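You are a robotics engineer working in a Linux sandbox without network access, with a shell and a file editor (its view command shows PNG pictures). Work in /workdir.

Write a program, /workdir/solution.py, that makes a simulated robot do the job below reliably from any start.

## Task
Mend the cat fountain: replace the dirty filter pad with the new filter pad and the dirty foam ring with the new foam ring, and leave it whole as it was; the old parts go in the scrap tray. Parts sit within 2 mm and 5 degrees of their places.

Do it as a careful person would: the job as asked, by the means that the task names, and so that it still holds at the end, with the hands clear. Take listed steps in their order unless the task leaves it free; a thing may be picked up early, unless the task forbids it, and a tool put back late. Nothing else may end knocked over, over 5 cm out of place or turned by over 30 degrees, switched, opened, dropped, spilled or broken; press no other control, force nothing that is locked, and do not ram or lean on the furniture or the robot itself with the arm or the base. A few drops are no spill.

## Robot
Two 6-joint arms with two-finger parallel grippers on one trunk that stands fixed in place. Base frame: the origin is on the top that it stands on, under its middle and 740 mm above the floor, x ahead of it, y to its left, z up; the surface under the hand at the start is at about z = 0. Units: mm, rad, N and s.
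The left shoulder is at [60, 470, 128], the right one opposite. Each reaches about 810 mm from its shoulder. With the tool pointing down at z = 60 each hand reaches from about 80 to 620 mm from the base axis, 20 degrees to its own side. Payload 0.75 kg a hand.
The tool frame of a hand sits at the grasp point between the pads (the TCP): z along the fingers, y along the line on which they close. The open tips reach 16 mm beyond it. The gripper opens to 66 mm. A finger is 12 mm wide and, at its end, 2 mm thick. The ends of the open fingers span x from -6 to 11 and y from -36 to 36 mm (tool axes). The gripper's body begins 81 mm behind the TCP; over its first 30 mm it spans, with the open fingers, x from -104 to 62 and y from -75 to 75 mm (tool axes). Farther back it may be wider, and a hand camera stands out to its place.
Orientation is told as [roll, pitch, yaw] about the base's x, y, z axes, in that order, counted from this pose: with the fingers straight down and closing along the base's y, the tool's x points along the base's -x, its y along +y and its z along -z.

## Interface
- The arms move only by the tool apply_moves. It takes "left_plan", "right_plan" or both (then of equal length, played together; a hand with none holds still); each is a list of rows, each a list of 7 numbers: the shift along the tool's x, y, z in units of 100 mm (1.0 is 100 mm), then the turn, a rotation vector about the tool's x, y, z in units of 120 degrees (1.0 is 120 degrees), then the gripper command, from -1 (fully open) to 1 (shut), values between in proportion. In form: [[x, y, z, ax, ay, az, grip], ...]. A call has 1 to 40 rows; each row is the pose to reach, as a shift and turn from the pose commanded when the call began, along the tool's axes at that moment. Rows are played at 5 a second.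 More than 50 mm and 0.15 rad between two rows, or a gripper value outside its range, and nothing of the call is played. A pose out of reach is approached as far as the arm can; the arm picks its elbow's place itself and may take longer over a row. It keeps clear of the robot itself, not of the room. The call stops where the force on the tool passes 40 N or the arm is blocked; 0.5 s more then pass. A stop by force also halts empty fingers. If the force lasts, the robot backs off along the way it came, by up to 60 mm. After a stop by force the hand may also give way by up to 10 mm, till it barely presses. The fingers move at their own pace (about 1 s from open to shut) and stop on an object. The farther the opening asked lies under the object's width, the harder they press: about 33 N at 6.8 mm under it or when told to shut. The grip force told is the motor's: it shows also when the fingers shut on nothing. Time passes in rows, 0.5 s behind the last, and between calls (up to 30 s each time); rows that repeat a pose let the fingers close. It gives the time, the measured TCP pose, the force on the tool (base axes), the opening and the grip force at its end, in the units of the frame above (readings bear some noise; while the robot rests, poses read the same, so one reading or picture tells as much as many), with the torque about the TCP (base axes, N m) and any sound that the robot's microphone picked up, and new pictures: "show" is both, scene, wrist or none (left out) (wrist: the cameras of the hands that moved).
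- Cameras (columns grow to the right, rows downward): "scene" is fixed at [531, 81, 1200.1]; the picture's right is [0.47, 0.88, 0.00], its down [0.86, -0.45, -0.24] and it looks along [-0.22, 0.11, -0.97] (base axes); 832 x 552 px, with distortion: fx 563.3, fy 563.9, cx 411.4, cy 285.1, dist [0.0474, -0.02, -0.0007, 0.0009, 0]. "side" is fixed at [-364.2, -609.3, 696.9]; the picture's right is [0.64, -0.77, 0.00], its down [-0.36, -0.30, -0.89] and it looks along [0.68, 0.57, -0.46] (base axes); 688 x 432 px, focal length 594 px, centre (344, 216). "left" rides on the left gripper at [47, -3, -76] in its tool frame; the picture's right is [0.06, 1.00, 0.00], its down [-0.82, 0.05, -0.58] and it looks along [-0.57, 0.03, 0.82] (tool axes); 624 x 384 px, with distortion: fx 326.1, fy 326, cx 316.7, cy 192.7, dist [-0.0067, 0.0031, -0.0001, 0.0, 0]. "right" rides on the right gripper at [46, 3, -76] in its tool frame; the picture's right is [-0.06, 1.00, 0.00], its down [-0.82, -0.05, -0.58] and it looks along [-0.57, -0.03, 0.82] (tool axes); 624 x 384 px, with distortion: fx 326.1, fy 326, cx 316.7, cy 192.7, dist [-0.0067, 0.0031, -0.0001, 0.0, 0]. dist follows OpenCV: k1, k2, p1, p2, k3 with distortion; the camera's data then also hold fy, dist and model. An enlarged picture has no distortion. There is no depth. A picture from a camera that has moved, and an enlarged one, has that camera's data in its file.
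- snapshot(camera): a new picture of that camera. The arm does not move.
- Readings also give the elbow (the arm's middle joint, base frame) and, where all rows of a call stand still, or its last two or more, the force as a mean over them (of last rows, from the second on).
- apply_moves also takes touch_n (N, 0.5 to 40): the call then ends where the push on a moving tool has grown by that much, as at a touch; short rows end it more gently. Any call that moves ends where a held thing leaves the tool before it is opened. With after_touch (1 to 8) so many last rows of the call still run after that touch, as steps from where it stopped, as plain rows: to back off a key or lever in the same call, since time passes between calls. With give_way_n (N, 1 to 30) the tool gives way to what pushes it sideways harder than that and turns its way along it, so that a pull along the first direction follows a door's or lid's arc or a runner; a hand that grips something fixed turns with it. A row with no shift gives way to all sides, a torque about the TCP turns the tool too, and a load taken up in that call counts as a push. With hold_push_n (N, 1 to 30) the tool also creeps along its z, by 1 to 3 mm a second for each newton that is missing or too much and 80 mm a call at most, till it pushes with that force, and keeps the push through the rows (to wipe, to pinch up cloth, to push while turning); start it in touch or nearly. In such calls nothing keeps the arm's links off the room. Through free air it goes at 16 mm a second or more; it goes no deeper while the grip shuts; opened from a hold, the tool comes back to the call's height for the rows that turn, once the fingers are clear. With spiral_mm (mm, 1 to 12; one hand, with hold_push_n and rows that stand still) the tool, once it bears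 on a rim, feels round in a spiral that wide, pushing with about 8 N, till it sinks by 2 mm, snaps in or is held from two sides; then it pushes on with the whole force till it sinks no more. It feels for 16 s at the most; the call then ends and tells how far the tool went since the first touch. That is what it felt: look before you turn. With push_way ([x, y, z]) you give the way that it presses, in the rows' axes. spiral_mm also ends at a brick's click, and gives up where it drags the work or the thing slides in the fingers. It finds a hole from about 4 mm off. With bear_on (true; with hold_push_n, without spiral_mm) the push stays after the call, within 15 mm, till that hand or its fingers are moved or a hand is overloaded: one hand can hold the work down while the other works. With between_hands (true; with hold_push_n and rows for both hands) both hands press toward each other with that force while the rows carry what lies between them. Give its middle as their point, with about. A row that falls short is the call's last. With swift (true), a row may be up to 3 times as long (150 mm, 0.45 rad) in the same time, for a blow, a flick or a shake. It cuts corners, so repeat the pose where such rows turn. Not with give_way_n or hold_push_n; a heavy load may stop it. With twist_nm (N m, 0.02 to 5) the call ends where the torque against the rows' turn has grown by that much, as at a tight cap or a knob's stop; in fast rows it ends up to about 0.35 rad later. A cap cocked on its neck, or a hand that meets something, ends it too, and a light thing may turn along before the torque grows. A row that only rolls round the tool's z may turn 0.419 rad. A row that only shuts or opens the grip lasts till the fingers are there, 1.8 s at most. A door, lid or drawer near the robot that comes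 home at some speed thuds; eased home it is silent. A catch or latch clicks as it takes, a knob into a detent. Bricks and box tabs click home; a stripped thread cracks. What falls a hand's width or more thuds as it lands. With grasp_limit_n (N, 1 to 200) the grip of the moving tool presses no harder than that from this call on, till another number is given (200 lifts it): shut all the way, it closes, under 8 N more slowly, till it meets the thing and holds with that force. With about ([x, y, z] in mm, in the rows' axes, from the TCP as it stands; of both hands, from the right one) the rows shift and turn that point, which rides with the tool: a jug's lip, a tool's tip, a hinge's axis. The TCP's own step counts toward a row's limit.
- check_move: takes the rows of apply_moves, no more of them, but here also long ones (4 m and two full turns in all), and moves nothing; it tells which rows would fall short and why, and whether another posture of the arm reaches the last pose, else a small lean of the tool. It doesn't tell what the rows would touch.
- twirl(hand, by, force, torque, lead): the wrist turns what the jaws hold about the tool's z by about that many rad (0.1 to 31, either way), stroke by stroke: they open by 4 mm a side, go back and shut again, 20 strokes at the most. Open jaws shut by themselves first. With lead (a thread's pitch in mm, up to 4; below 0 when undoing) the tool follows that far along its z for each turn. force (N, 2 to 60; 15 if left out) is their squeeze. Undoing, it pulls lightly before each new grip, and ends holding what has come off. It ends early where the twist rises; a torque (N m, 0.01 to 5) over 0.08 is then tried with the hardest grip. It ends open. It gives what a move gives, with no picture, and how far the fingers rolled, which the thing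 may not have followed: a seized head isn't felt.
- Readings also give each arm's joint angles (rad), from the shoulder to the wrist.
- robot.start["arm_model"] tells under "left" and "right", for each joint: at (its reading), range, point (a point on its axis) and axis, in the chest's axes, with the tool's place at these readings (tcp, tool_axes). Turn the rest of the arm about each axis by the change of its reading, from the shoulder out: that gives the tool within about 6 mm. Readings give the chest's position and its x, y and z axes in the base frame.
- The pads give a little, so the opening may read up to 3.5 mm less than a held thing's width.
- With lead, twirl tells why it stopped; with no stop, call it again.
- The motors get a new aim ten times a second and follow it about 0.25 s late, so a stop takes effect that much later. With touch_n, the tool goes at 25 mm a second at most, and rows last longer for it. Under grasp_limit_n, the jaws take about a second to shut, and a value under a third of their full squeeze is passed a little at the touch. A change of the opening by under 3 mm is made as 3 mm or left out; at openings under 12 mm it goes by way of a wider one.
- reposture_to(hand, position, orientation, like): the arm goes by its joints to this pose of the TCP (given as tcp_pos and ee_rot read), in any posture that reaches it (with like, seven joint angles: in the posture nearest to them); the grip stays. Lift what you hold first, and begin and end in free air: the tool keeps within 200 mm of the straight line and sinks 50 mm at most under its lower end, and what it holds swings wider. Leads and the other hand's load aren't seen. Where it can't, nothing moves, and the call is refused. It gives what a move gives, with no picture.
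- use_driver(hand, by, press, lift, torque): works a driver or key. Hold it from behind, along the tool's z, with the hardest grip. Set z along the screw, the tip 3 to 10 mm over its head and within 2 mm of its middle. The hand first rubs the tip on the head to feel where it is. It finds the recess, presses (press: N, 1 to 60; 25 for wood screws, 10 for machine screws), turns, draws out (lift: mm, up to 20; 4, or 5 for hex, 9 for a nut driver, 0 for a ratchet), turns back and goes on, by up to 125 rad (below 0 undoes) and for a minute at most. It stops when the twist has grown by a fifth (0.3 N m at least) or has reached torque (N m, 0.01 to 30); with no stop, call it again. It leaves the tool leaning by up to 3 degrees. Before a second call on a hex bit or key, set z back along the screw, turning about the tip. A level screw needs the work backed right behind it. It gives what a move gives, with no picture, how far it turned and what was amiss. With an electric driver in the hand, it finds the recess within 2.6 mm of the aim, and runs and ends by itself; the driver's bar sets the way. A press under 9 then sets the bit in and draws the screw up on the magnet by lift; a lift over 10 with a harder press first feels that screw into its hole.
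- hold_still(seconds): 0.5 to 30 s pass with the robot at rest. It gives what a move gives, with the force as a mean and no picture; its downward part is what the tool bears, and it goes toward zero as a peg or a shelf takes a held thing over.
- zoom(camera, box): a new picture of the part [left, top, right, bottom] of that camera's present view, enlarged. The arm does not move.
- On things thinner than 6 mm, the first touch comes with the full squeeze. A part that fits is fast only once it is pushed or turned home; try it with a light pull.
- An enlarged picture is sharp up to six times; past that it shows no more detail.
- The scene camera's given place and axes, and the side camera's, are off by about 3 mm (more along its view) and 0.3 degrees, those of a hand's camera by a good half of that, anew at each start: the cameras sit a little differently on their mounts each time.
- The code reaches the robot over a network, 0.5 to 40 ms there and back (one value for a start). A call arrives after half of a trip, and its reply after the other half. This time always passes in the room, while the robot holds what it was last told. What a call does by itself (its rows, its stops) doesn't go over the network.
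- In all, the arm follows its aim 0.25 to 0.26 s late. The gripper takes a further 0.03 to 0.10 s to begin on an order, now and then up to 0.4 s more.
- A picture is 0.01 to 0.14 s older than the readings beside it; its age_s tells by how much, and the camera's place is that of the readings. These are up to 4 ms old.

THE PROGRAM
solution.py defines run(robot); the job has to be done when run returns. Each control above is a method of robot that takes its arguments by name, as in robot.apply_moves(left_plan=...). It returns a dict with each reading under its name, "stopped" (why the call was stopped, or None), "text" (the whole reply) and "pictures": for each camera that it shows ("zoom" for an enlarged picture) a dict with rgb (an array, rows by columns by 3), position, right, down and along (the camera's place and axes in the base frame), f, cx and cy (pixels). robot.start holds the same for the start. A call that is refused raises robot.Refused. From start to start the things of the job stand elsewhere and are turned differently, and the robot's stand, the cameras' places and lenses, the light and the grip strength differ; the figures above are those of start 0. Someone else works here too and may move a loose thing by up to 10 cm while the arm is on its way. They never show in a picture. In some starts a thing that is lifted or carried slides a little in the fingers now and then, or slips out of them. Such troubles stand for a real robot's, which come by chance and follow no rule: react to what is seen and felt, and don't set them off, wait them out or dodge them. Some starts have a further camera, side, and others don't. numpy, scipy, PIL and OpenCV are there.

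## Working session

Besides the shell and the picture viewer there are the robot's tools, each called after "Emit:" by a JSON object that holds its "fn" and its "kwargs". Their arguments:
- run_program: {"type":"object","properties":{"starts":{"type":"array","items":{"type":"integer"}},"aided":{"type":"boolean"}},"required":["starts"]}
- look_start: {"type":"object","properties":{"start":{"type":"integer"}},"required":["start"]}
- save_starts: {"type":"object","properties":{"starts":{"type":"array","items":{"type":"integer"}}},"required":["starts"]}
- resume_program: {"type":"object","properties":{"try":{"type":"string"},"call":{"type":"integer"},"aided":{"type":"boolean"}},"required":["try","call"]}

Start 0 reads:
time: 0.0
left_tcp_pos: [273.8, 316.2, 322.1]
left_ee_rot: [0.004, 0.009, 0.0]
left_force: [0.0, -1.2, -0.6]
left_ft_torque: [-0.01, -0.02, -0.02]
left_width: 65.9
left_gripper_force: 0.0
left_joint angles: [0.623, -0.265, 0.0, 1.536, 0.002, 1.88, 0.621]
left_elbow: [43.0, 482.1, 433.0]
right_tcp_pos: [300.5, -470.0, 326.2]
right_ee_rot: [0.001, 0.007, 0.004]
right_force: [-0.1, 0.2, -0.2]
right_ft_torque: [0.01, 0.01, 0.01]
right_width: 65.9
right_gripper_force: 0.1
right_joint angles: [-0.002, -0.337, 0.0, 1.585, 0.002, 1.901, -0.005]
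right_elbow: [16.9, -470.0, 430.9]
chest position: [0.0, 0.1, 128.2]
chest axes: [[1.0, 0.0, 0.0], [0.0, 1.0, 0.0], [0.0, 0.0, 1.0]]
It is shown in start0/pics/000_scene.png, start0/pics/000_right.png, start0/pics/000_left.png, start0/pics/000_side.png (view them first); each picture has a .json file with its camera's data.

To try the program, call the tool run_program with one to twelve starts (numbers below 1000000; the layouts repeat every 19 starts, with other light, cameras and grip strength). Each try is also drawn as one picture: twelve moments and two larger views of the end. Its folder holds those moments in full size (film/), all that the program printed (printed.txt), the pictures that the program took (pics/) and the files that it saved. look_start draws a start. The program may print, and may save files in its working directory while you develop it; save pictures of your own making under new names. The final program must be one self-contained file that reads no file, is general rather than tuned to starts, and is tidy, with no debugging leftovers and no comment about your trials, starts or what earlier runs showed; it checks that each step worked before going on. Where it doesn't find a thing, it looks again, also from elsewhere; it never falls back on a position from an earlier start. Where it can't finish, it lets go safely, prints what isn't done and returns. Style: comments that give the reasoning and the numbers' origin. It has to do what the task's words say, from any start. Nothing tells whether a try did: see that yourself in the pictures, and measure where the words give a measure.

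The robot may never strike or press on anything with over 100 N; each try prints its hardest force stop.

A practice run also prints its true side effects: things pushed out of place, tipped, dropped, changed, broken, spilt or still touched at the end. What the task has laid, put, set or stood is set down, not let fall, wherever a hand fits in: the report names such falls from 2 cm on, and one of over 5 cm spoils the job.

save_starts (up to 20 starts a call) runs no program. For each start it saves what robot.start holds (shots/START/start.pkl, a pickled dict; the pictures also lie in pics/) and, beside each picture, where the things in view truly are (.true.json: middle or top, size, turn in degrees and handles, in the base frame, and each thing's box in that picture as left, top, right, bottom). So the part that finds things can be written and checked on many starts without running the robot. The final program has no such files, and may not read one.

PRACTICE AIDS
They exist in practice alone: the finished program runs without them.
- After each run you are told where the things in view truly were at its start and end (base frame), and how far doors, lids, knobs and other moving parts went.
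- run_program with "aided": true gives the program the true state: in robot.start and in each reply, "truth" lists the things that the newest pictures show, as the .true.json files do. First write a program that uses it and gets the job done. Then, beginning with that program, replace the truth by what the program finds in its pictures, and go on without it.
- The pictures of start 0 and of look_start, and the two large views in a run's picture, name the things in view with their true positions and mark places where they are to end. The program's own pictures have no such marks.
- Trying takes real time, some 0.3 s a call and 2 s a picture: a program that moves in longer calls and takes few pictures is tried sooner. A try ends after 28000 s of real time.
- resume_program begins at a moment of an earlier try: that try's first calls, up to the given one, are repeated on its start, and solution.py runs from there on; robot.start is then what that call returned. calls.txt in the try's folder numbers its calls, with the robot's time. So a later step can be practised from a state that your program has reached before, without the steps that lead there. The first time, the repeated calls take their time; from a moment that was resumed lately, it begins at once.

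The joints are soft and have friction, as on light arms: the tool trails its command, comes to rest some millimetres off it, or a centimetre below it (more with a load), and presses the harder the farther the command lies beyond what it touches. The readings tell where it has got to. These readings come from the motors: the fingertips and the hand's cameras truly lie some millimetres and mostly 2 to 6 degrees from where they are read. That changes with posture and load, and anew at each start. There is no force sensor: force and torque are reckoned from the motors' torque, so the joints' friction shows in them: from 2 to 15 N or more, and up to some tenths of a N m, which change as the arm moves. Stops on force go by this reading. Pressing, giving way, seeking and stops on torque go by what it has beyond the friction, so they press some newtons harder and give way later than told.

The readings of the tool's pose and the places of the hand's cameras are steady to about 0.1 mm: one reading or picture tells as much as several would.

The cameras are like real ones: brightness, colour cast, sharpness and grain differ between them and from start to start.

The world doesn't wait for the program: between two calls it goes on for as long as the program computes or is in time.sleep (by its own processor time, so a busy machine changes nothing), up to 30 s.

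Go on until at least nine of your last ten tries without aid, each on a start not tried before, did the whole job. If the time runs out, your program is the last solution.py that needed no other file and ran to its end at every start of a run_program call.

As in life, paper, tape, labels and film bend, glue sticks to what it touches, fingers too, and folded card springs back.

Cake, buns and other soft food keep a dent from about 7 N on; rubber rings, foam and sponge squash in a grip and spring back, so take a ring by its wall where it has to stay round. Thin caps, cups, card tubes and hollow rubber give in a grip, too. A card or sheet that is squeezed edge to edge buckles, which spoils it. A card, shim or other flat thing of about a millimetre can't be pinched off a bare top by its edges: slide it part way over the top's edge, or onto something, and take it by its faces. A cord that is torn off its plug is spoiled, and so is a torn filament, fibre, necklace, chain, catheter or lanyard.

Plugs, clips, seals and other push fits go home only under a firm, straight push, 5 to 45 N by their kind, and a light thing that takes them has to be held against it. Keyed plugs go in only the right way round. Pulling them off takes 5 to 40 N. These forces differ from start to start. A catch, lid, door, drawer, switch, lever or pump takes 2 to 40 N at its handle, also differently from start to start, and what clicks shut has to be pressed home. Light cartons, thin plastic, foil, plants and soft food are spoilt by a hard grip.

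```bash
cd /workdir; ls -laR . | head -50; for f in start0/pics/*.json; do echo $f; cat $f; echo; done; nproc; python3 -V
```

```text
.:
total 16
drwxr-xr-x  4 agent agent 4096 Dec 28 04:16 .
drwxr-xr-x 22 root  root  4096 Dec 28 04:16 ..
drwxr-xr-x  2 agent agent 4096 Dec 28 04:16 pics
drwxr-xr-x  3 agent agent 4096 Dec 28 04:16 start0

./pics:
total 8
drwxr-xr-x 2 agent agent 4096 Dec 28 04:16 .
drwxr-xr-x 4 agent agent 4096 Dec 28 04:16 ..

./start0:
total 12
drwxr-xr-x 3 agent agent 4096 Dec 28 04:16 .
drwxr-xr-x 4 agent agent 4096 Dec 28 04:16 ..
drwxr-xr-x 2 agent agent 4096 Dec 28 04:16 pics

./start0/pics:
total 1356
drwxr-xr-x 2 agent agent   4096 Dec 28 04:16 .
drwxr-xr-x 3 agent agent   4096 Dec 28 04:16 ..
-rw-r--r-- 1 agent agent    271 Jan  1  1970 000_left.json
-rw-r--r-- 1 agent agent 268321 Jan  1  1970 000_left.png
-rw-r--r-- 1 agent agent    273 Jan  1  1970 000_right.json
-rw-r--r-- 1 agent agent 227764 Jan  1  1970 000_right.png
-rw-r--r-- 1 agent agent    271 Jan  1  1970 000_scene.json
-rw-r--r-- 1 agent agent 496746 Jan  1  1970 000_scene.png
-rw-r--r-- 1 agent agent    197 Jan  1  1970 000_side.json
-rw-r--r-- 1 agent agent 360750 Jan  1  1970 000_side.png
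start0/pics/000_left.json
{"position": [227.4, 313.6, 399.7], "right": [-0.0588, 0.9982, 0.0042], "down": [0.8221, 0.0459, 0.5676], "along": [0.5664, 0.0369, -0.8233], "f": 326.1, "cx": 316.7, "cy": 192.7, "fy": 326.0, "dist": [-0.0067, 0.0031, -0.0001, 0.0, 0], "model": "radial", "age_s": 0.019}
start0/pics/000_right.json
{"position": [254.1, -467.0, 401.7], "right": [0.0572, 0.9984, 0.0012], "down": [0.8209, -0.0477, 0.5691], "along": [0.5682, -0.0316, -0.8223], "f": 326.1, "cx": 316.7, "cy": 192.7, "fy": 326.0, "dist": [-0.0067, 0.0031, -0.0001, 0.0, 0], "model": "radial", "age_s": 0.043}
start0/pics/000_scene.json
{"position": [531.0, 81.0, 1200.1], "right": [0.4685, 0.8835, 0.0], "down": [0.8566, -0.4543, -0.2447], "along": [-0.2162, 0.1147, -0.9696], "f": 563.3, "cx": 411.4, "cy": 285.1, "fy": 563.9, "dist": [0.0474, -0.02, -0.0007, 0.0009, 0], "model": "radial", "age_s": 0.021}
start0/pics/000_side.json
{"position": [-364.2, -609.3, 696.9], "right": [0.6384, -0.7697, 0.0], "down": [-0.3563, -0.2955, -0.8864], "along": [0.6823, 0.5659, -0.4629], "f": 593.5, "cx": 344.0, "cy": 216.0, "age_s": 0.038}
2
Python 3.13.15
```

View /workdir/start0/pics/000_scene.png

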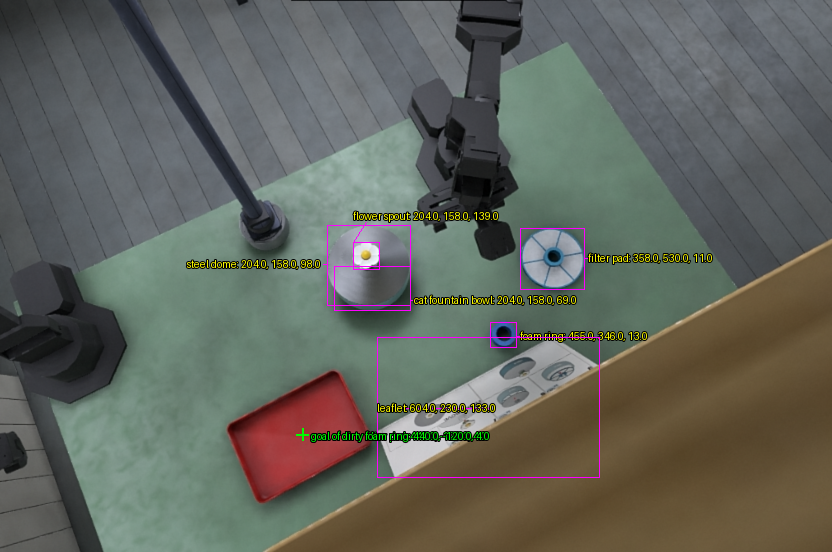

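View /workdir/start0/pics/000_right.png

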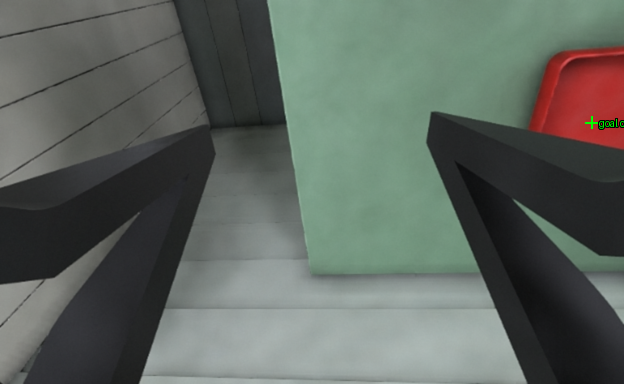

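View /workdir/start0/pics/000_left.png

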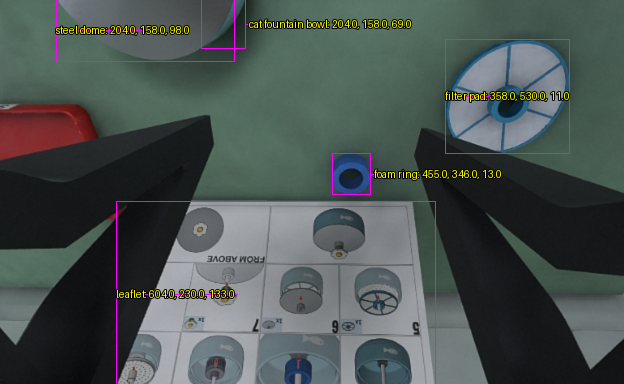

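View /workdir/start0/pics/000_side.png

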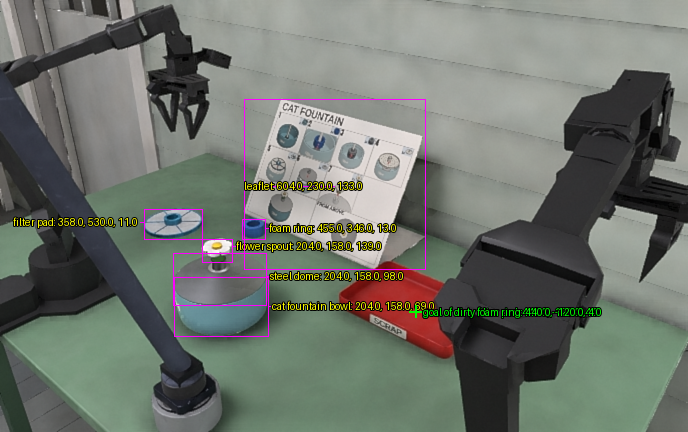

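Emit:
{"fn": "save_starts", "kwargs": {"starts": [0,1,2,3,4,5,6,7,8,9,10,11,12,13,14,15,16,17,18]}}

```text
shots/0: start.pkl, pics/000_scene.true.json, pics/000_right.true.json, pics/000_left.true.json, pics/000_side.true.json
shots/1: start.pkl, pics/000_scene.true.json, pics/000_right.true.json, pics/000_left.true.json, pics/000_side.true.json
shots/2: start.pkl, pics/000_scene.true.json, pics/000_right.true.json, pics/000_left.true.json, pics/000_side.true.json
shots/3: start.pkl, pics/000_scene.true.json, pics/000_right.true.json, pics/000_left.true.json, pics/000_side.true.json
shots/4: start.pkl, pics/000_scene.true.json, pics/000_right.true.json, pics/000_left.true.json, pics/000_side.true.json
shots/5: start.pkl, pics/000_scene.true.json, pics/000_right.true.json, pics/000_left.true.json, pics/000_side.true.json
shots/6: start.pkl, pics/000_scene.true.json, pics/000_right.true.json, pics/000_left.true.json, pics/000_side.true.json
shots/7: start.pkl, pics/000_scene.true.json, pics/000_right.true.json, pics/000_left.true.json, pics/000_side.true.json
shots/8: start.pkl, pics/000_scene.true.json, pics/000_right.true.json, pics/000_left.true.json, pics/000_side.true.json
shots/9: start.pkl, pics/000_scene.true.json, pics/000_right.true.json, pics/000_left.true.json, pics/000_side.true.json
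shots/10: start.pkl, pics/000_scene.true.json, pics/000_right.true.json, pics/000_left.true.json, pics/000_side.true.json
shots/11: start.pkl, pics/000_scene.true.json, pics/000_right.true.json, pics/000_left.true.json, pics/000_side.true.json
shots/12: start.pkl, pics/000_scene.true.json, pics/000_right.true.json, pics/000_left.true.json, pics/000_side.true.json
shots/13: start.pkl, pics/000_scene.true.json, pics/000_right.true.json, pics/000_left.true.json, pics/000_side.true.json
shots/14: start.pkl, pics/000_scene.true.json, pics/000_right.true.json, pics/000_left.true.json, pics/000_side.true.json
shots/15: start.pkl, pics/000_scene.true.json, pics/000_right.true.json, pics/000_left.true.json, pics/000_side.true.json
shots/16: start.pkl, pics/000_scene.true.json, pics/000_right.true.json, pics/000_left.true.json, pics/000_side.true.json
shots/17: start.pkl, pics/000_scene.true.json, pics/000_right.true.json, pics/000_left.true.json, pics/000_side.true.json
shots/18: start.pkl, pics/000_scene.true.json, pics/000_right.true.json, pics/000_left.true.json, pics/000_side.true.json
```

```bash
cd /workdir; ls shots shots/0 shots/0/pics; cat shots/0/pics/*.true.json | head -150
```

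```text
shots:
0
1
10
11
12
13
14
15
16
17
18
2
3
4
5
6
7
8
9

shots/0:
pics
start.pkl

shots/0/pics:
000_left.json
000_left.png
000_left.true.json
000_right.json
000_right.png
000_right.true.json
000_scene.json
000_scene.png
000_scene.true.json
000_side.json
000_side.png
000_side.true.json
{"time_s": 0.0, "things": [{"name": "cat fountain bowl", "centre": [204.0, 158.0, 69.0], "size": [170.0, 170.0, 138.0], "yaw": -117.0, "tilt": 0, "foot_top_z": [0.0, 138.0], "box": [201, -2, 245, 48]}, {"name": "foam ring", "centre": [455.0, 346.0, 13.0], "size": [51.0, 51.0, 26.0], "yaw": -88.0, "tilt": 0, "foot_top_z": [0.0, 26.0], "box": [332, 153, 370, 194]}, {"name": "filter pad", "centre": [358.0, 530.0, 11.0], "size": [138.0, 138.0, 21.0], "yaw": -107.0, "tilt": 0, "foot_top_z": [0.0, 21.0], "box": [445, 39, 569, 153]}, {"name": "steel dome", "centre": [204.0, 158.0, 98.0], "size": [170.0, 170.0, 48.0], "yaw": -117.0, "tilt": 0, "foot_top_z": [74.0, 122.0], "box": [56, -2, 234, 61]}, {"name": "flower spout", "centre": [204.0, 158.0, 139.0], "size": [54.0, 54.0, 33.0], "yaw": -117.0, "tilt": 0, "foot_top_z": [122.0, 155.0]}, {"name": "scrap tray", "top": [440.0, -120.0, 4.0], "size": [244.0, 164.0], "yaw": -90.0}, {"name": "leaflet", "centre": [604.0, 230.0, 133.0], "size": [420.0, 193.0, 265.0], "yaw": -90.0, "tilt": 0, "foot_top_z": [0.0, 265.0], "box": [116, 201, 435, 387]}]}{"time_s": 0.0, "things": [{"name": "cat fountain bowl", "centre": [204.0, 158.0, 69.0], "size": [170.0, 170.0, 138.0], "yaw": -117.0, "tilt": 0, "foot_top_z": [0.0, 138.0]}, {"name": "foam ring", "centre": [455.0, 346.0, 13.0], "size": [51.0, 51.0, 26.0], "yaw": -88.0, "tilt": 0, "foot_top_z": [0.0, 26.0]}, {"name": "filter pad", "centre": [358.0, 530.0, 11.0], "size": [138.0, 138.0, 21.0], "yaw": -107.0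, "tilt": 0, "foot_top_z": [0.0, 21.0]}, {"name": "steel dome", "centre": [204.0, 158.0, 98.0], "size": [170.0, 170.0, 48.0], "yaw": -117.0, "tilt": 0, "foot_top_z": [74.0, 122.0]}, {"name": "flower spout", "centre": [204.0, 158.0, 139.0], "size": [54.0, 54.0, 33.0], "yaw": -117.0, "tilt": 0, "foot_top_z": [122.0, 155.0]}, {"name": "scrap tray", "top": [440.0, -120.0, 4.0], "size": [244.0, 164.0], "yaw": -90.0}, {"name": "leaflet", "centre": [604.0, 230.0, 133.0], "size": [420.0, 193.0, 265.0], "yaw": -90.0, "tilt": 0, "foot_top_z": [0.0, 265.0]}]}{"time_s": 0.0, "things": [{"name": "cat fountain bowl", "centre": [204.0, 158.0, 69.0], "size": [170.0, 170.0, 138.0], "yaw": -117.0, "tilt": 0, "foot_top_z": [0.0, 138.0], "box": [334, 266, 410, 310]}, {"name": "foam ring", "centre": [455.0, 346.0, 13.0], "size": [51.0, 51.0, 26.0], "yaw": -88.0, "tilt": 0, "foot_top_z": [0.0, 26.0], "box": [490, 322, 516, 347]}, {"name": "filter pad", "centre": [358.0, 530.0, 11.0], "size": [138.0, 138.0, 21.0], "yaw": -107.0, "tilt": 0, "foot_top_z": [0.0, 21.0], "box": [520, 228, 584, 289]}, {"name": "steel dome", "centre": [204.0, 158.0, 98.0], "size": [170.0, 170.0, 48.0], "yaw": -117.0, "tilt": 0, "foot_top_z": [74.0, 122.0], "box": [327, 225, 410, 305]}, {"name": "flower spout", "centre": [204.0, 158.0, 139.0], "size": [54.0, 54.0, 33.0], "yaw": -117.0, "tilt": 0, "foot_top_z": [122.0, 155.0], "box": [353, 242, 379, 269]}, {"name": "scrap tray", "top": [440.0, -120.0, 4.0], "size": [244.0, 164.0], "yaw": -90.0}, {"name": "leaflet", "centre": [604.0, 230.0, 133.0], "size": [420.0, 193.0, 265.0], "yaw": -90.0, "tilt": 0, "foot_top_z": [0.0, 265.0], "box": [377, 337, 599, 477]}]}{"time_s": 0.0, "things": [{"name": "cat fountain bowl", "centre": [204.0, 158.0, 69.0], "size": [170.0, 170.0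, 138.0], "yaw": -117.0, "tilt": 0, "foot_top_z": [0.0, 138.0], "box": [174, 277, 268, 336]}, {"name": "foam ring", "centre": [455.0, 346.0, 13.0], "size": [51.0, 51.0, 26.0], "yaw": -88.0, "tilt": 0, "foot_top_z": [0.0, 26.0], "box": [242, 219, 265, 239]}, {"name": "filter pad", "centre": [358.0, 530.0, 11.0], "size": [138.0, 138.0, 21.0], "yaw": -107.0, "tilt": 0, "foot_top_z": [0.0, 21.0], "box": [144, 209, 202, 239]}, {"name": "steel dome", "centre": [204.0, 158.0, 98.0], "size": [170.0, 170.0, 48.0], "yaw": -117.0, "tilt": 0, "foot_top_z": [74.0, 122.0], "box": [173, 253, 266, 305]}, {"name": "flower spout", "centre": [204.0, 158.0, 139.0], "size": [54.0, 54.0, 33.0], "yaw": -117.0, "tilt": 0, "foot_top_z": [122.0, 155.0], "box": [202, 239, 232, 262]}, {"name": "scrap tray", "top": [440.0, -120.0, 4.0], "size": [244.0, 164.0], "yaw": -90.0}, {"name": "leaflet", "centre": [604.0, 230.0, 133.0], "size": [420.0, 193.0, 265.0], "yaw": -90.0, "tilt": 0, "foot_top_z": [0.0, 265.0], "box": [244, 99, 425, 269]}]}
```

```bash
cd /workdir; cat > /tmp/t.py <<'E'
import json,pickle,numpy as np
from PIL import Image
for s in range(19):
    d=json.load(open(f'shots/{s}/pics/000_scene.true.json'))
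    st=pickle.load(open(f'shots/{s}/start.pkl','rb'))
    print(s, list(st['pictures']), st['left_tcp_pos'], st['right_tcp_pos'], st['chest position'] if 'chest position' in st else '', st['pictures']['scene']['position'])
    for t in d['things']:
        print('   ',t['name'],t.get('centre',t.get('top')),t['size'],t['yaw'])
st=pickle.load(open(f'shots/0/start.pkl','rb'))
for k,v in st.items():
    if k!='pictures': print(k,v)
print({k:(v if k!='rgb' else v.shape) for k,v in st['pictures']['scene'].items()})
ims=[Image.open(f'shots/{s}/pics/000_scene.png').convert('RGB').resize((624,414)) for s in range(19)]
for j,part in enumerate([ims[:9],ims[9:19]]):
    W=Image.new('RGB',(624*3,414*((len(part)+2)//3)))
    for i,im in enumerate(part): W.paste(im,(624*(i%3),414*(i//3)))
    W.save(f'/tmp/m{j}.png')
E
python3 /tmp/t.py
```

```text
0 ['scene', 'right', 'left', 'side'] [273.8, 316.2, 322.1] [300.5, -470.0, 326.2] [0.0, 0.1, 128.2] [ 531.    81.  1200.1]
    cat fountain bowl [204.0, 158.0, 69.0] [170.0, 170.0, 138.0] -117.0
    foam ring [455.0, 346.0, 13.0] [51.0, 51.0, 26.0] -88.0
    filter pad [358.0, 530.0, 11.0] [138.0, 138.0, 21.0] -107.0
    steel dome [204.0, 158.0, 98.0] [170.0, 170.0, 48.0] -117.0
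    flower spout [204.0, 158.0, 139.0] [54.0, 54.0, 33.0] -117.0
    scrap tray [440.0, -120.0, 4.0] [244.0, 164.0] -90.0
    leaflet [604.0, 230.0, 133.0] [420.0, 193.0, 265.0] -90.0
1 ['scene', 'right', 'left', 'side'] [269.1, 321.0, 328.6] [300.5, -470.2, 326.3] [-0.1, -0.0, 128.0] [ -50.    90.6 1185.2]
    cat fountain bowl [246.0, 139.0, 69.0] [170.0, 170.0, 138.0] -74.0
    foam ring [229.0, 302.0, 13.0] [51.0, 51.0, 26.0] -84.0
    filter pad [264.0, 505.0, 11.0] [138.0, 138.0, 21.0] 73.0
    steel dome [246.0, 139.0, 98.0] [170.0, 170.0, 48.0] -74.0
    flower spout [246.0, 139.0, 139.0] [54.0, 54.0, 33.0] -74.0
    scrap tray [440.0, -120.0, 4.0] [244.0, 164.0] -90.0
    leaflet [576.0, 281.0, 133.0] [420.0, 193.0, 265.0] -96.0
2 ['scene', 'right', 'left', 'side'] [389.7, 440.5, 280.0] [300.8, -470.1, 326.0] [-0.0, 0.1, 127.8] [ -14.7  174.7 1193. ]
    cat fountain bowl [187.0, 117.0, 69.0] [170.0, 170.0, 138.0] -122.0
    foam ring [359.0, 326.0, 13.0] [51.0, 51.0, 26.0] -87.0
    filter pad [286.0, 514.0, 11.0] [138.0, 138.0, 21.0] -10.0
    steel dome [187.0, 117.0, 98.0] [170.0, 170.0, 48.0] -122.0
    flower spout [187.0, 117.0, 139.0] [54.0, 54.0, 33.0] -122.0
    scrap tray [440.0, -120.0, 4.0] [244.0, 164.0] -90.0
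    leaflet [589.0, 256.0, 133.0] [420.0, 193.0, 265.0] -92.0
3 ['scene', 'right', 'left', 'side'] [332.3, 442.3, 332.6] [300.8, -470.2, 326.1] [-0.1, 0.2, 128.1] [ 403.5  -96.  1213.2]
    cat fountain bowl [329.0, 155.0, 69.0] [170.0, 170.0, 138.0] -123.0
    foam ring [228.0, 360.0, 13.0] [51.0, 51.0, 26.0] -32.0
    filter pad [340.0, 510.0, 11.0] [138.0, 138.0, 21.0] 77.0
    steel dome [329.0, 155.0, 98.0] [170.0, 170.0, 48.0] -123.0
    flower spout [329.0, 155.0, 139.0] [54.0, 54.0, 33.0] -123.0
    scrap tray [440.0, -120.0, 4.0] [244.0, 164.0] -90.0
    leaflet [604.0, 230.0, 133.0] [420.0, 193.0, 265.0] -90.0
4 ['scene', 'right', 'left', 'side'] [335.3, 398.1, 316.3] [300.5, -469.9, 326.1] [-0.1, 0.1, 128.0] [ -32.7   43.5 1164.3]
    cat fountain bowl [168.0, 213.0, 69.0] [170.0, 170.0, 138.0] -168.0
    foam ring [321.0, 214.0, 13.0] [51.0, 51.0, 26.0] 96.0
    filter pad [283.0, 446.0, 11.0] [138.0, 138.0, 21.0] -91.0
    steel dome [168.0, 213.0, 98.0] [170.0, 170.0, 48.0] -168.0
    flower spout [168.0, 213.0, 139.0] [54.0, 54.0, 33.0] -168.0
    scrap tray [390.0, -120.0, 4.0] [244.0, 164.0] -90.0
    leaflet [554.0, 230.0, 133.0] [420.0, 193.0, 265.0] -90.0
5 ['scene', 'right', 'left', 'side'] [301.9, 441.6, 349.0] [300.9, -469.7, 326.4] [-0.1, -0.1, 127.9] [  12.1  130.7 1217.4]
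    cat fountain bowl [249.0, 202.0, 69.0] [170.0, 170.0, 138.0] -130.0
    foam ring [427.0, 264.0, 13.0] [51.0, 51.0, 26.0] -77.0
    filter pad [362.0, 538.0, 11.0] [138.0, 138.0, 21.0] -56.0
    steel dome [249.0, 202.0, 98.0] [170.0, 170.0, 48.0] -130.0
    flower spout [249.0, 202.0, 139.0] [54.0, 54.0, 33.0] -130.0
    scrap tray [440.0, -120.0, 4.0] [244.0, 164.0] -90.0
    leaflet [597.0, 242.0, 133.0] [420.0, 193.0, 265.0] -92.0
6 ['scene', 'right', 'left', 'side'] [367.2, 445.5, 279.3] [300.4, -470.1, 326.0] [0.0, -0.0, 128.2] [ 437.4  -11.2 1240.7]
    cat fountain bowl [228.0, 254.0, 69.0] [170.0, 170.0, 138.0] -104.0
    foam ring [393.0, 370.0, 13.0] [51.0, 51.0, 26.0] 172.0
    filter pad [403.0, 569.0, 11.0] [138.0, 138.0, 21.0] 24.0
    steel dome [228.0, 254.0, 98.0] [170.0, 170.0, 48.0] -104.0
    flower spout [228.0, 254.0, 139.0] [54.0, 54.0, 33.0] -104.0
    scrap tray [440.0, -120.0, 4.0] [244.0, 164.0] -90.0
    leaflet [604.0, 230.0, 133.0] [420.0, 193.0, 265.0] -90.0
7 ['scene', 'right', 'left', 'side'] [327.6, 300.4, 324.9] [288.4, -34.7, 276.6] [-0.1, 0.0, 128.1] [ 345.7 -117.1 1117.1]
    cat fountain bowl [319.0, 123.0, 69.0] [170.0, 170.0, 138.0] -95.0
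    foam ring [400.0, 486.0, 13.0] [51.0, 51.0, 26.0] 118.0
    filter pad [224.0, 337.0, 11.0] [138.0, 138.0, 21.0] -122.0
    steel dome [319.0, 123.0, 98.0] [170.0, 170.0, 48.0] -95.0
    flower spout [319.0, 123.0, 139.0] [54.0, 54.0, 33.0] -95.0
    scrap tray [440.0, -120.0, 4.0] [244.0, 164.0] -90.0
    scrap tray [440.0, -120.0, 15.0] [250.0, 170.0, 30.0] -90.0
    leaflet [583.0, 256.0, 133.0] [420.0, 193.0, 265.0] -95.0
8 ['scene', 'right', 'left', 'side'] [314.9, 466.2, 352.8] [300.2, -470.1, 326.4] [-0.1, 0.2, 128.2] [ 403.7   26.1 1189.9]
    cat fountain bowl [197.0, 166.0, 69.0] [170.0, 170.0, 138.0] -74.0
    foam ring [367.0, 202.0, 13.0] [51.0, 51.0, 26.0] -47.0
    filter pad [362.0, 439.0, 11.0] [138.0, 138.0, 21.0] -50.0
    steel dome [197.0, 166.0, 98.0] [170.0, 170.0, 48.0] -74.0
    flower spout [197.0, 166.0, 139.0] [54.0, 54.0, 33.0] -74.0
    scrap tray [440.0, -120.0, 4.0] [244.0, 164.0] -90.0
    leaflet [581.0, 261.0, 133.0] [420.0, 193.0, 265.0] -89.0
9 ['scene', 'right', 'left', 'side'] [332.9, 254.0, 279.1] [287.2, -41.5, 277.1] [-0.1, 0.1, 128.0] [ 255.1  268.6 1124.8]
    cat fountain bowl [363.0, 114.0, 69.0] [170.0, 170.0, 138.0] -86.0
    foam ring [202.0, 250.0, 13.0] [51.0, 51.0, 26.0] -95.0
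    filter pad [241.0, 419.0, 11.0] [138.0, 138.0, 21.0] 15.0
    steel dome [363.0, 114.0, 98.0] [170.0, 170.0, 48.0] -86.0
    flower spout [363.0, 114.0, 139.0] [54.0, 54.0, 33.0] -86.0
    scrap tray [440.0, -120.0, 4.0] [244.0, 164.0] -90.0
    leaflet [586.0, 248.0, 133.0] [420.0, 193.0, 265.0] -87.0
    scrap tray [440.0, -120.0, 15.0] [250.0, 170.0, 30.0] -90.0
10 ['scene', 'right', 'left', 'side'] [270.3, 413.9, 356.4] [300.3, -470.0, 326.2] [0.0, -0.1, 128.1] [ -92.7   63.6 1150.5]
    cat fountain bowl [183.0, 144.0, 69.0] [170.0, 170.0, 138.0] -117.0
    foam ring [345.0, 196.0, 13.0] [51.0, 51.0, 26.0] 13.0
    filter pad [379.0, 436.0, 11.0] [138.0, 138.0, 21.0] 136.0
    steel dome [183.0, 144.0, 98.0] [170.0, 170.0, 48.0] -117.0
    flower spout [183.0, 144.0, 139.0] [54.0, 54.0, 33.0] -117.0
    scrap tray [440.0, -120.0, 4.0] [244.0, 164.0] -90.0
11 ['scene', 'right', 'left', 'side'] [320.3, 367.8, 325.3] [300.4, -469.9, 326.0] [-0.1, -0.1, 127.9] [ -74.4 -465.9 1009.3]
    cat fountain bowl [251.0, 158.0, 69.0] [170.0, 170.0, 138.0] -73.0
    foam ring [412.0, 284.0, 13.0] [51.0, 51.0, 26.0] -31.0
    filter pad [293.0, 468.0, 11.0] [138.0, 138.0, 21.0] 32.0
    steel dome [251.0, 158.0, 98.0] [170.0, 170.0, 48.0] -73.0
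    flower spout [251.0, 158.0, 139.0] [54.0, 54.0, 33.0] -73.0
    scrap tray [440.0, -120.0, 4.0] [244.0, 164.0] -90.0
    leaflet [590.0, 307.0, 133.0] [420.0, 193.0, 265.0] -86.0
12 ['scene', 'right', 'left', 'side'] [319.4, 396.8, 280.1] [300.4, -470.2, 326.8] [0.1, -0.1, 127.9] [-121.1   -4.  1138.5]
    cat fountain bowl [111.0, 142.0, 69.0] [170.0, 170.0, 138.0] -90.0
    foam ring [296.0, 122.0, 13.0] [51.0, 51.0, 26.0] 169.0
    filter pad [225.0, 388.0, 11.0] [138.0, 138.0, 21.0] -109.0
    steel dome [111.0, 142.0, 98.0] [170.0, 170.0, 48.0] -90.0
    flower spout [111.0, 142.0, 139.0] [54.0, 54.0, 33.0] -90.0
    scrap tray [340.0, -120.0, 4.0] [244.0, 164.0] -90.0
    leaflet [486.0, 259.0, 133.0] [420.0, 193.0, 265.0] -91.0
13 ['scene', 'right', 'left', 'side'] [286.1, 427.0, 310.8] [300.5, -470.2, 326.3] [-0.1, -0.2, 128.0] [ 308.2  103.3 1172. ]
    cat fountain bowl [194.0, 215.0, 69.0] [170.0, 170.0, 138.0] -79.0
    foam ring [444.0, 179.0, 13.0] [51.0, 51.0, 26.0] -128.0
    filter pad [344.0, 414.0, 11.0] [138.0, 138.0, 21.0] 89.0
    steel dome [194.0, 215.0, 98.0] [170.0, 170.0, 48.0] -79.0
    flower spout [194.0, 215.0, 139.0] [54.0, 54.0, 33.0] -79.0
    scrap tray [440.0, -120.0, 4.0] [244.0, 164.0] -90.0
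    leaflet [597.0, 257.0, 133.0] [420.0, 193.0, 265.0] -90.0
14 ['scene', 'right', 'left', 'side'] [278.2, 406.3, 305.7] [300.5, -470.0, 325.8] [0.0, 0.1, 128.0] [  -3.8  -26.  1220.5]
    cat fountain bowl [185.0, 95.0, 69.0] [170.0, 170.0, 138.0] -90.0
    foam ring [213.0, 261.0, 13.0] [51.0, 51.0, 26.0] -168.0
    filter pad [283.0, 533.0, 11.0] [138.0, 138.0, 21.0] 51.0
    steel dome [185.0, 95.0, 98.0] [170.0, 170.0, 48.0] -90.0
    flower spout [185.0, 95.0, 139.0] [54.0, 54.0, 33.0] -90.0
    scrap tray [390.0, -120.0, 4.0] [244.0, 164.0] -90.0
    leaflet [540.0, 243.0, 133.0] [420.0, 193.0, 265.0] -91.0
15 ['scene', 'right', 'left', 'side'] [291.9, 300.6, 353.7] [300.5, -469.9, 326.2] [0.0, 0.0, 128.0] [ -21.4 -191.1 1145.6]
    cat fountain bowl [204.0, 108.0, 69.0] [170.0, 170.0, 138.0] -132.0
    foam ring [283.0, 321.0, 13.0] [51.0, 51.0, 26.0] 37.0
    filter pad [266.0, 460.0, 11.0] [138.0, 138.0, 21.0] -15.0
    steel dome [204.0, 108.0, 98.0] [170.0, 170.0, 48.0] -132.0
    flower spout [204.0, 108.0, 139.0] [54.0, 54.0, 33.0] -132.0
    scrap tray [440.0, -120.0, 4.0] [244.0, 164.0] -90.0
    leaflet [568.0, 251.0, 133.0] [420.0, 193.0, 265.0] -89.0
16 ['scene', 'right', 'left', 'side'] [362.2, 378.6, 279.4] [300.2, -470.1, 326.4] [-0.0, 0.1, 128.1] [  -7.2  158.7 1239.4]
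    cat fountain bowl [185.0, 147.0, 69.0] [170.0, 170.0, 138.0] -128.0
    foam ring [340.0, 348.0, 13.0] [51.0, 51.0, 26.0] 113.0
    filter pad [401.0, 580.0, 11.0] [138.0, 138.0, 21.0] 166.0
    steel dome [185.0, 147.0, 98.0] [170.0, 170.0, 48.0] -128.0
    flower spout [185.0, 147.0, 139.0] [54.0, 54.0, 33.0] -128.0
    scrap tray [440.0, -120.0, 4.0] [244.0, 164.0] -90.0
    leaflet [604.0, 230.0, 133.0] [420.0, 193.0, 265.0] -90.0
17 ['scene', 'right', 'left', 'side'] [304.9, 415.3, 341.8] [300.4, -469.9, 326.1] [-0.0, -0.0, 128.0] [-111.4  -70.5 1166.2]
    cat fountain bowl [273.0, 128.0, 69.0] [170.0, 170.0, 138.0] -93.0
    foam ring [364.0, 323.0, 13.0] [51.0, 51.0, 26.0] 156.0
    filter pad [301.0, 555.0, 11.0] [138.0, 138.0, 21.0] 76.0
    steel dome [273.0, 128.0, 98.0] [170.0, 170.0, 48.0] -93.0
    flower spout [273.0, 128.0, 139.0] [54.0, 54.0, 33.0] -93.0
    scrap tray [440.0, -120.0, 4.0] [244.0, 164.0] -90.0
    leaflet [604.0, 230.0, 133.0] [420.0, 193.0, 265.0] -90.0
18 ['scene', 'right', 'left', 'side'] [311.9, 324.9, 305.2] [300.7, -470.0, 326.3] [-0.1, 0.1, 128.0] [  24.8  -21.5 1184.1]
    cat fountain bowl [212.0, 194.0, 69.0] [170.0, 170.0, 138.0] -102.0
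    foam ring [362.0, 80.0, 13.0] [51.0, 51.0, 26.0] -180.0
    filter pad [294.0, 459.0, 11.0] [138.0, 138.0, 21.0] 114.0
    steel dome [212.0, 194.0, 98.0] [170.0, 170.0, 48.0] -102.0
    flower spout [212.0, 194.0, 139.0] [54.0, 54.0, 33.0] -102.0
    scrap tray [440.0, -120.0, 4.0] [244.0, 164.0] -90.0
    leaflet [597.0, 246.0, 133.0] [420.0, 193.0, 265.0] -89.0
stopped None
text time: 0.0
left_tcp_pos: [273.8, 316.2, 322.1]
left_ee_rot: [0.004, 0.009, 0.0]
left_force: [0.0, -1.2, -0.6]
left_ft_torque: [-0.01, -0.02, -0.02]
left_width: 65.9
left_gripper_force: 0.0
left_joint angles: [0.623, -0.265, 0.0, 1.536, 0.002, 1.88, 0.621]
left_elbow: [43.0, 482.1, 433.0]
right_tcp_pos: [300.5, -470.0, 326.2]
right_ee_rot: [0.001, 0.007, 0.004]
right_force: [-0.1, 0.2, -0.2]
right_ft_torque: [0.01, 0.01, 0.01]
right_width: 65.9
right_gripper_force: 0.1
right_joint angles: [-0.002, -0.337, 0.0, 1.585, 0.002, 1.901, -0.005]
right_elbow: [16.9, -470.0, 430.9]
chest position: [0.0, 0.1, 128.2]
chest axes: [[1.0, 0.0, 0.0], [0.0, 1.0, 0.0], [0.0, 0.0, 1.0]]
time 0.0
left_tcp_pos [273.8, 316.2, 322.1]
left_ee_rot [0.004, 0.009, 0.0]
left_force [0.0, -1.2, -0.6]
left_ft_torque [-0.01, -0.02, -0.02]
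left_width 65.9
left_gripper_force 0.0
left_joint angles [0.623, -0.265, 0.0, 1.536, 0.002, 1.88, 0.621]
left_elbow [43.0, 482.1, 433.0]
right_tcp_pos [300.5, -470.0, 326.2]
right_ee_rot [0.001, 0.007, 0.004]
right_force [-0.1, 0.2, -0.2]
right_ft_torque [0.01, 0.01, 0.01]
right_width 65.9
right_gripper_force 0.1
right_joint angles [-0.002, -0.337, 0.0, 1.585, 0.002, 1.901, -0.005]
right_elbow [16.9, -470.0, 430.9]
chest position [0.0, 0.1, 128.2]
chest axes [[1.0, 0.0, 0.0], [0.0, 1.0, 0.0], [0.0, 0.0, 1.0]]
arm_model {'left': {'at': [0.62221, -0.26599, 0.0, 1.53659, 0.00209, 1.88042, 0.62169], 'range': [[-3.05433, 3.05433], [-1.81514, 1.22173], [0.0, 0.0], [0.03491, 3.10669], [-3.05433, 3.05433], [-1.8326, 2.19911], [-3.05433, 3.05433]], 'point': [[60.0, 470.0, -48.0], [60.0, 470.0, 0.0], [60.0, 470.0, 0.0], [42.6, 482.5, 305.1], [197.9, 371.1, 364.3], [275.5, 315.4, 393.8], [274.5, 315.8, 289.1]], 'axis': [[0.0, 0.0, -1.0], [0.5829, 0.8126, 0.0], [0.0, 0.0, 0.0], [0.5829, 0.8126, 0.0], [-0.7762, 0.5568, -0.2957], [0.5834, 0.8122, -0.0021], [0.0089, -0.0039, 1.0]], 'slides': [False, False, False, False, False, False, False], 'tcp': [273.8, 316.2, 194.1], 'tool_axes': [[-1.0, 0.0005, 0.0081], [0.0005, 1.0, 0.0038], [-0.0081, 0.0039, -1.0]]}, 'right': {'at': [-0.00122, -0.33615, 0.0, 1.58441, 0.00192, 1.90031, -0.00436], 'range': [[-3.05433, 3.05433], [-1.81514, 1.22173], [0.0, 0.0], [0.03491, 3.10669], [-3.05433, 3.05433], [-1.8326, 2.19911], [-3.05433, 3.05433]], 'point': [[60.0, -470.0, -48.0], [60.0, -470.0, 0.0], [60.0, -470.0, 0.0], [17.2, -470.0, 302.9], [206.9, -470.2, 366.3], [301.8, -470.3, 398.0], [301.0, -470.1, 293.2]], 'axis': [[0.0, 0.0, 1.0], [0.0012, 1.0, 0.0], [0.0, 0.0, 0.0], [0.0012, 1.0, 0.0], [0.9484, -0.0011, 0.317], [0.0006, 1.0, 0.0018], [-0.0071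, 0.0018, -1.0]], 'slides': [False, False, False, False, False, False, False], 'tcp': [300.4, -469.9, 198.2], 'tool_axes': [[-1.0, -0.0031, 0.0063], [-0.003, 1.0, 0.0018], [-0.0063, 0.0018, -1.0]]}}
{'position': array([ 531. ,   81. , 1200.1]), 'right': array([0.4685, 0.8835, 0.    ]), 'down': array([ 0.8566, -0.4543, -0.2447]), 'along': array([-0.2162,  0.1147, -0.9696]), 'f': 563.3, 'cx': 411.4, 'cy': 285.1, 'fy': 563.9, 'dist': array([ 0.0474, -0.02  , -0.0007,  0.0009,  0.    ]), 'model': 'radial', 'age_s': 0.021, 'rgb': (552, 832, 3)}
```

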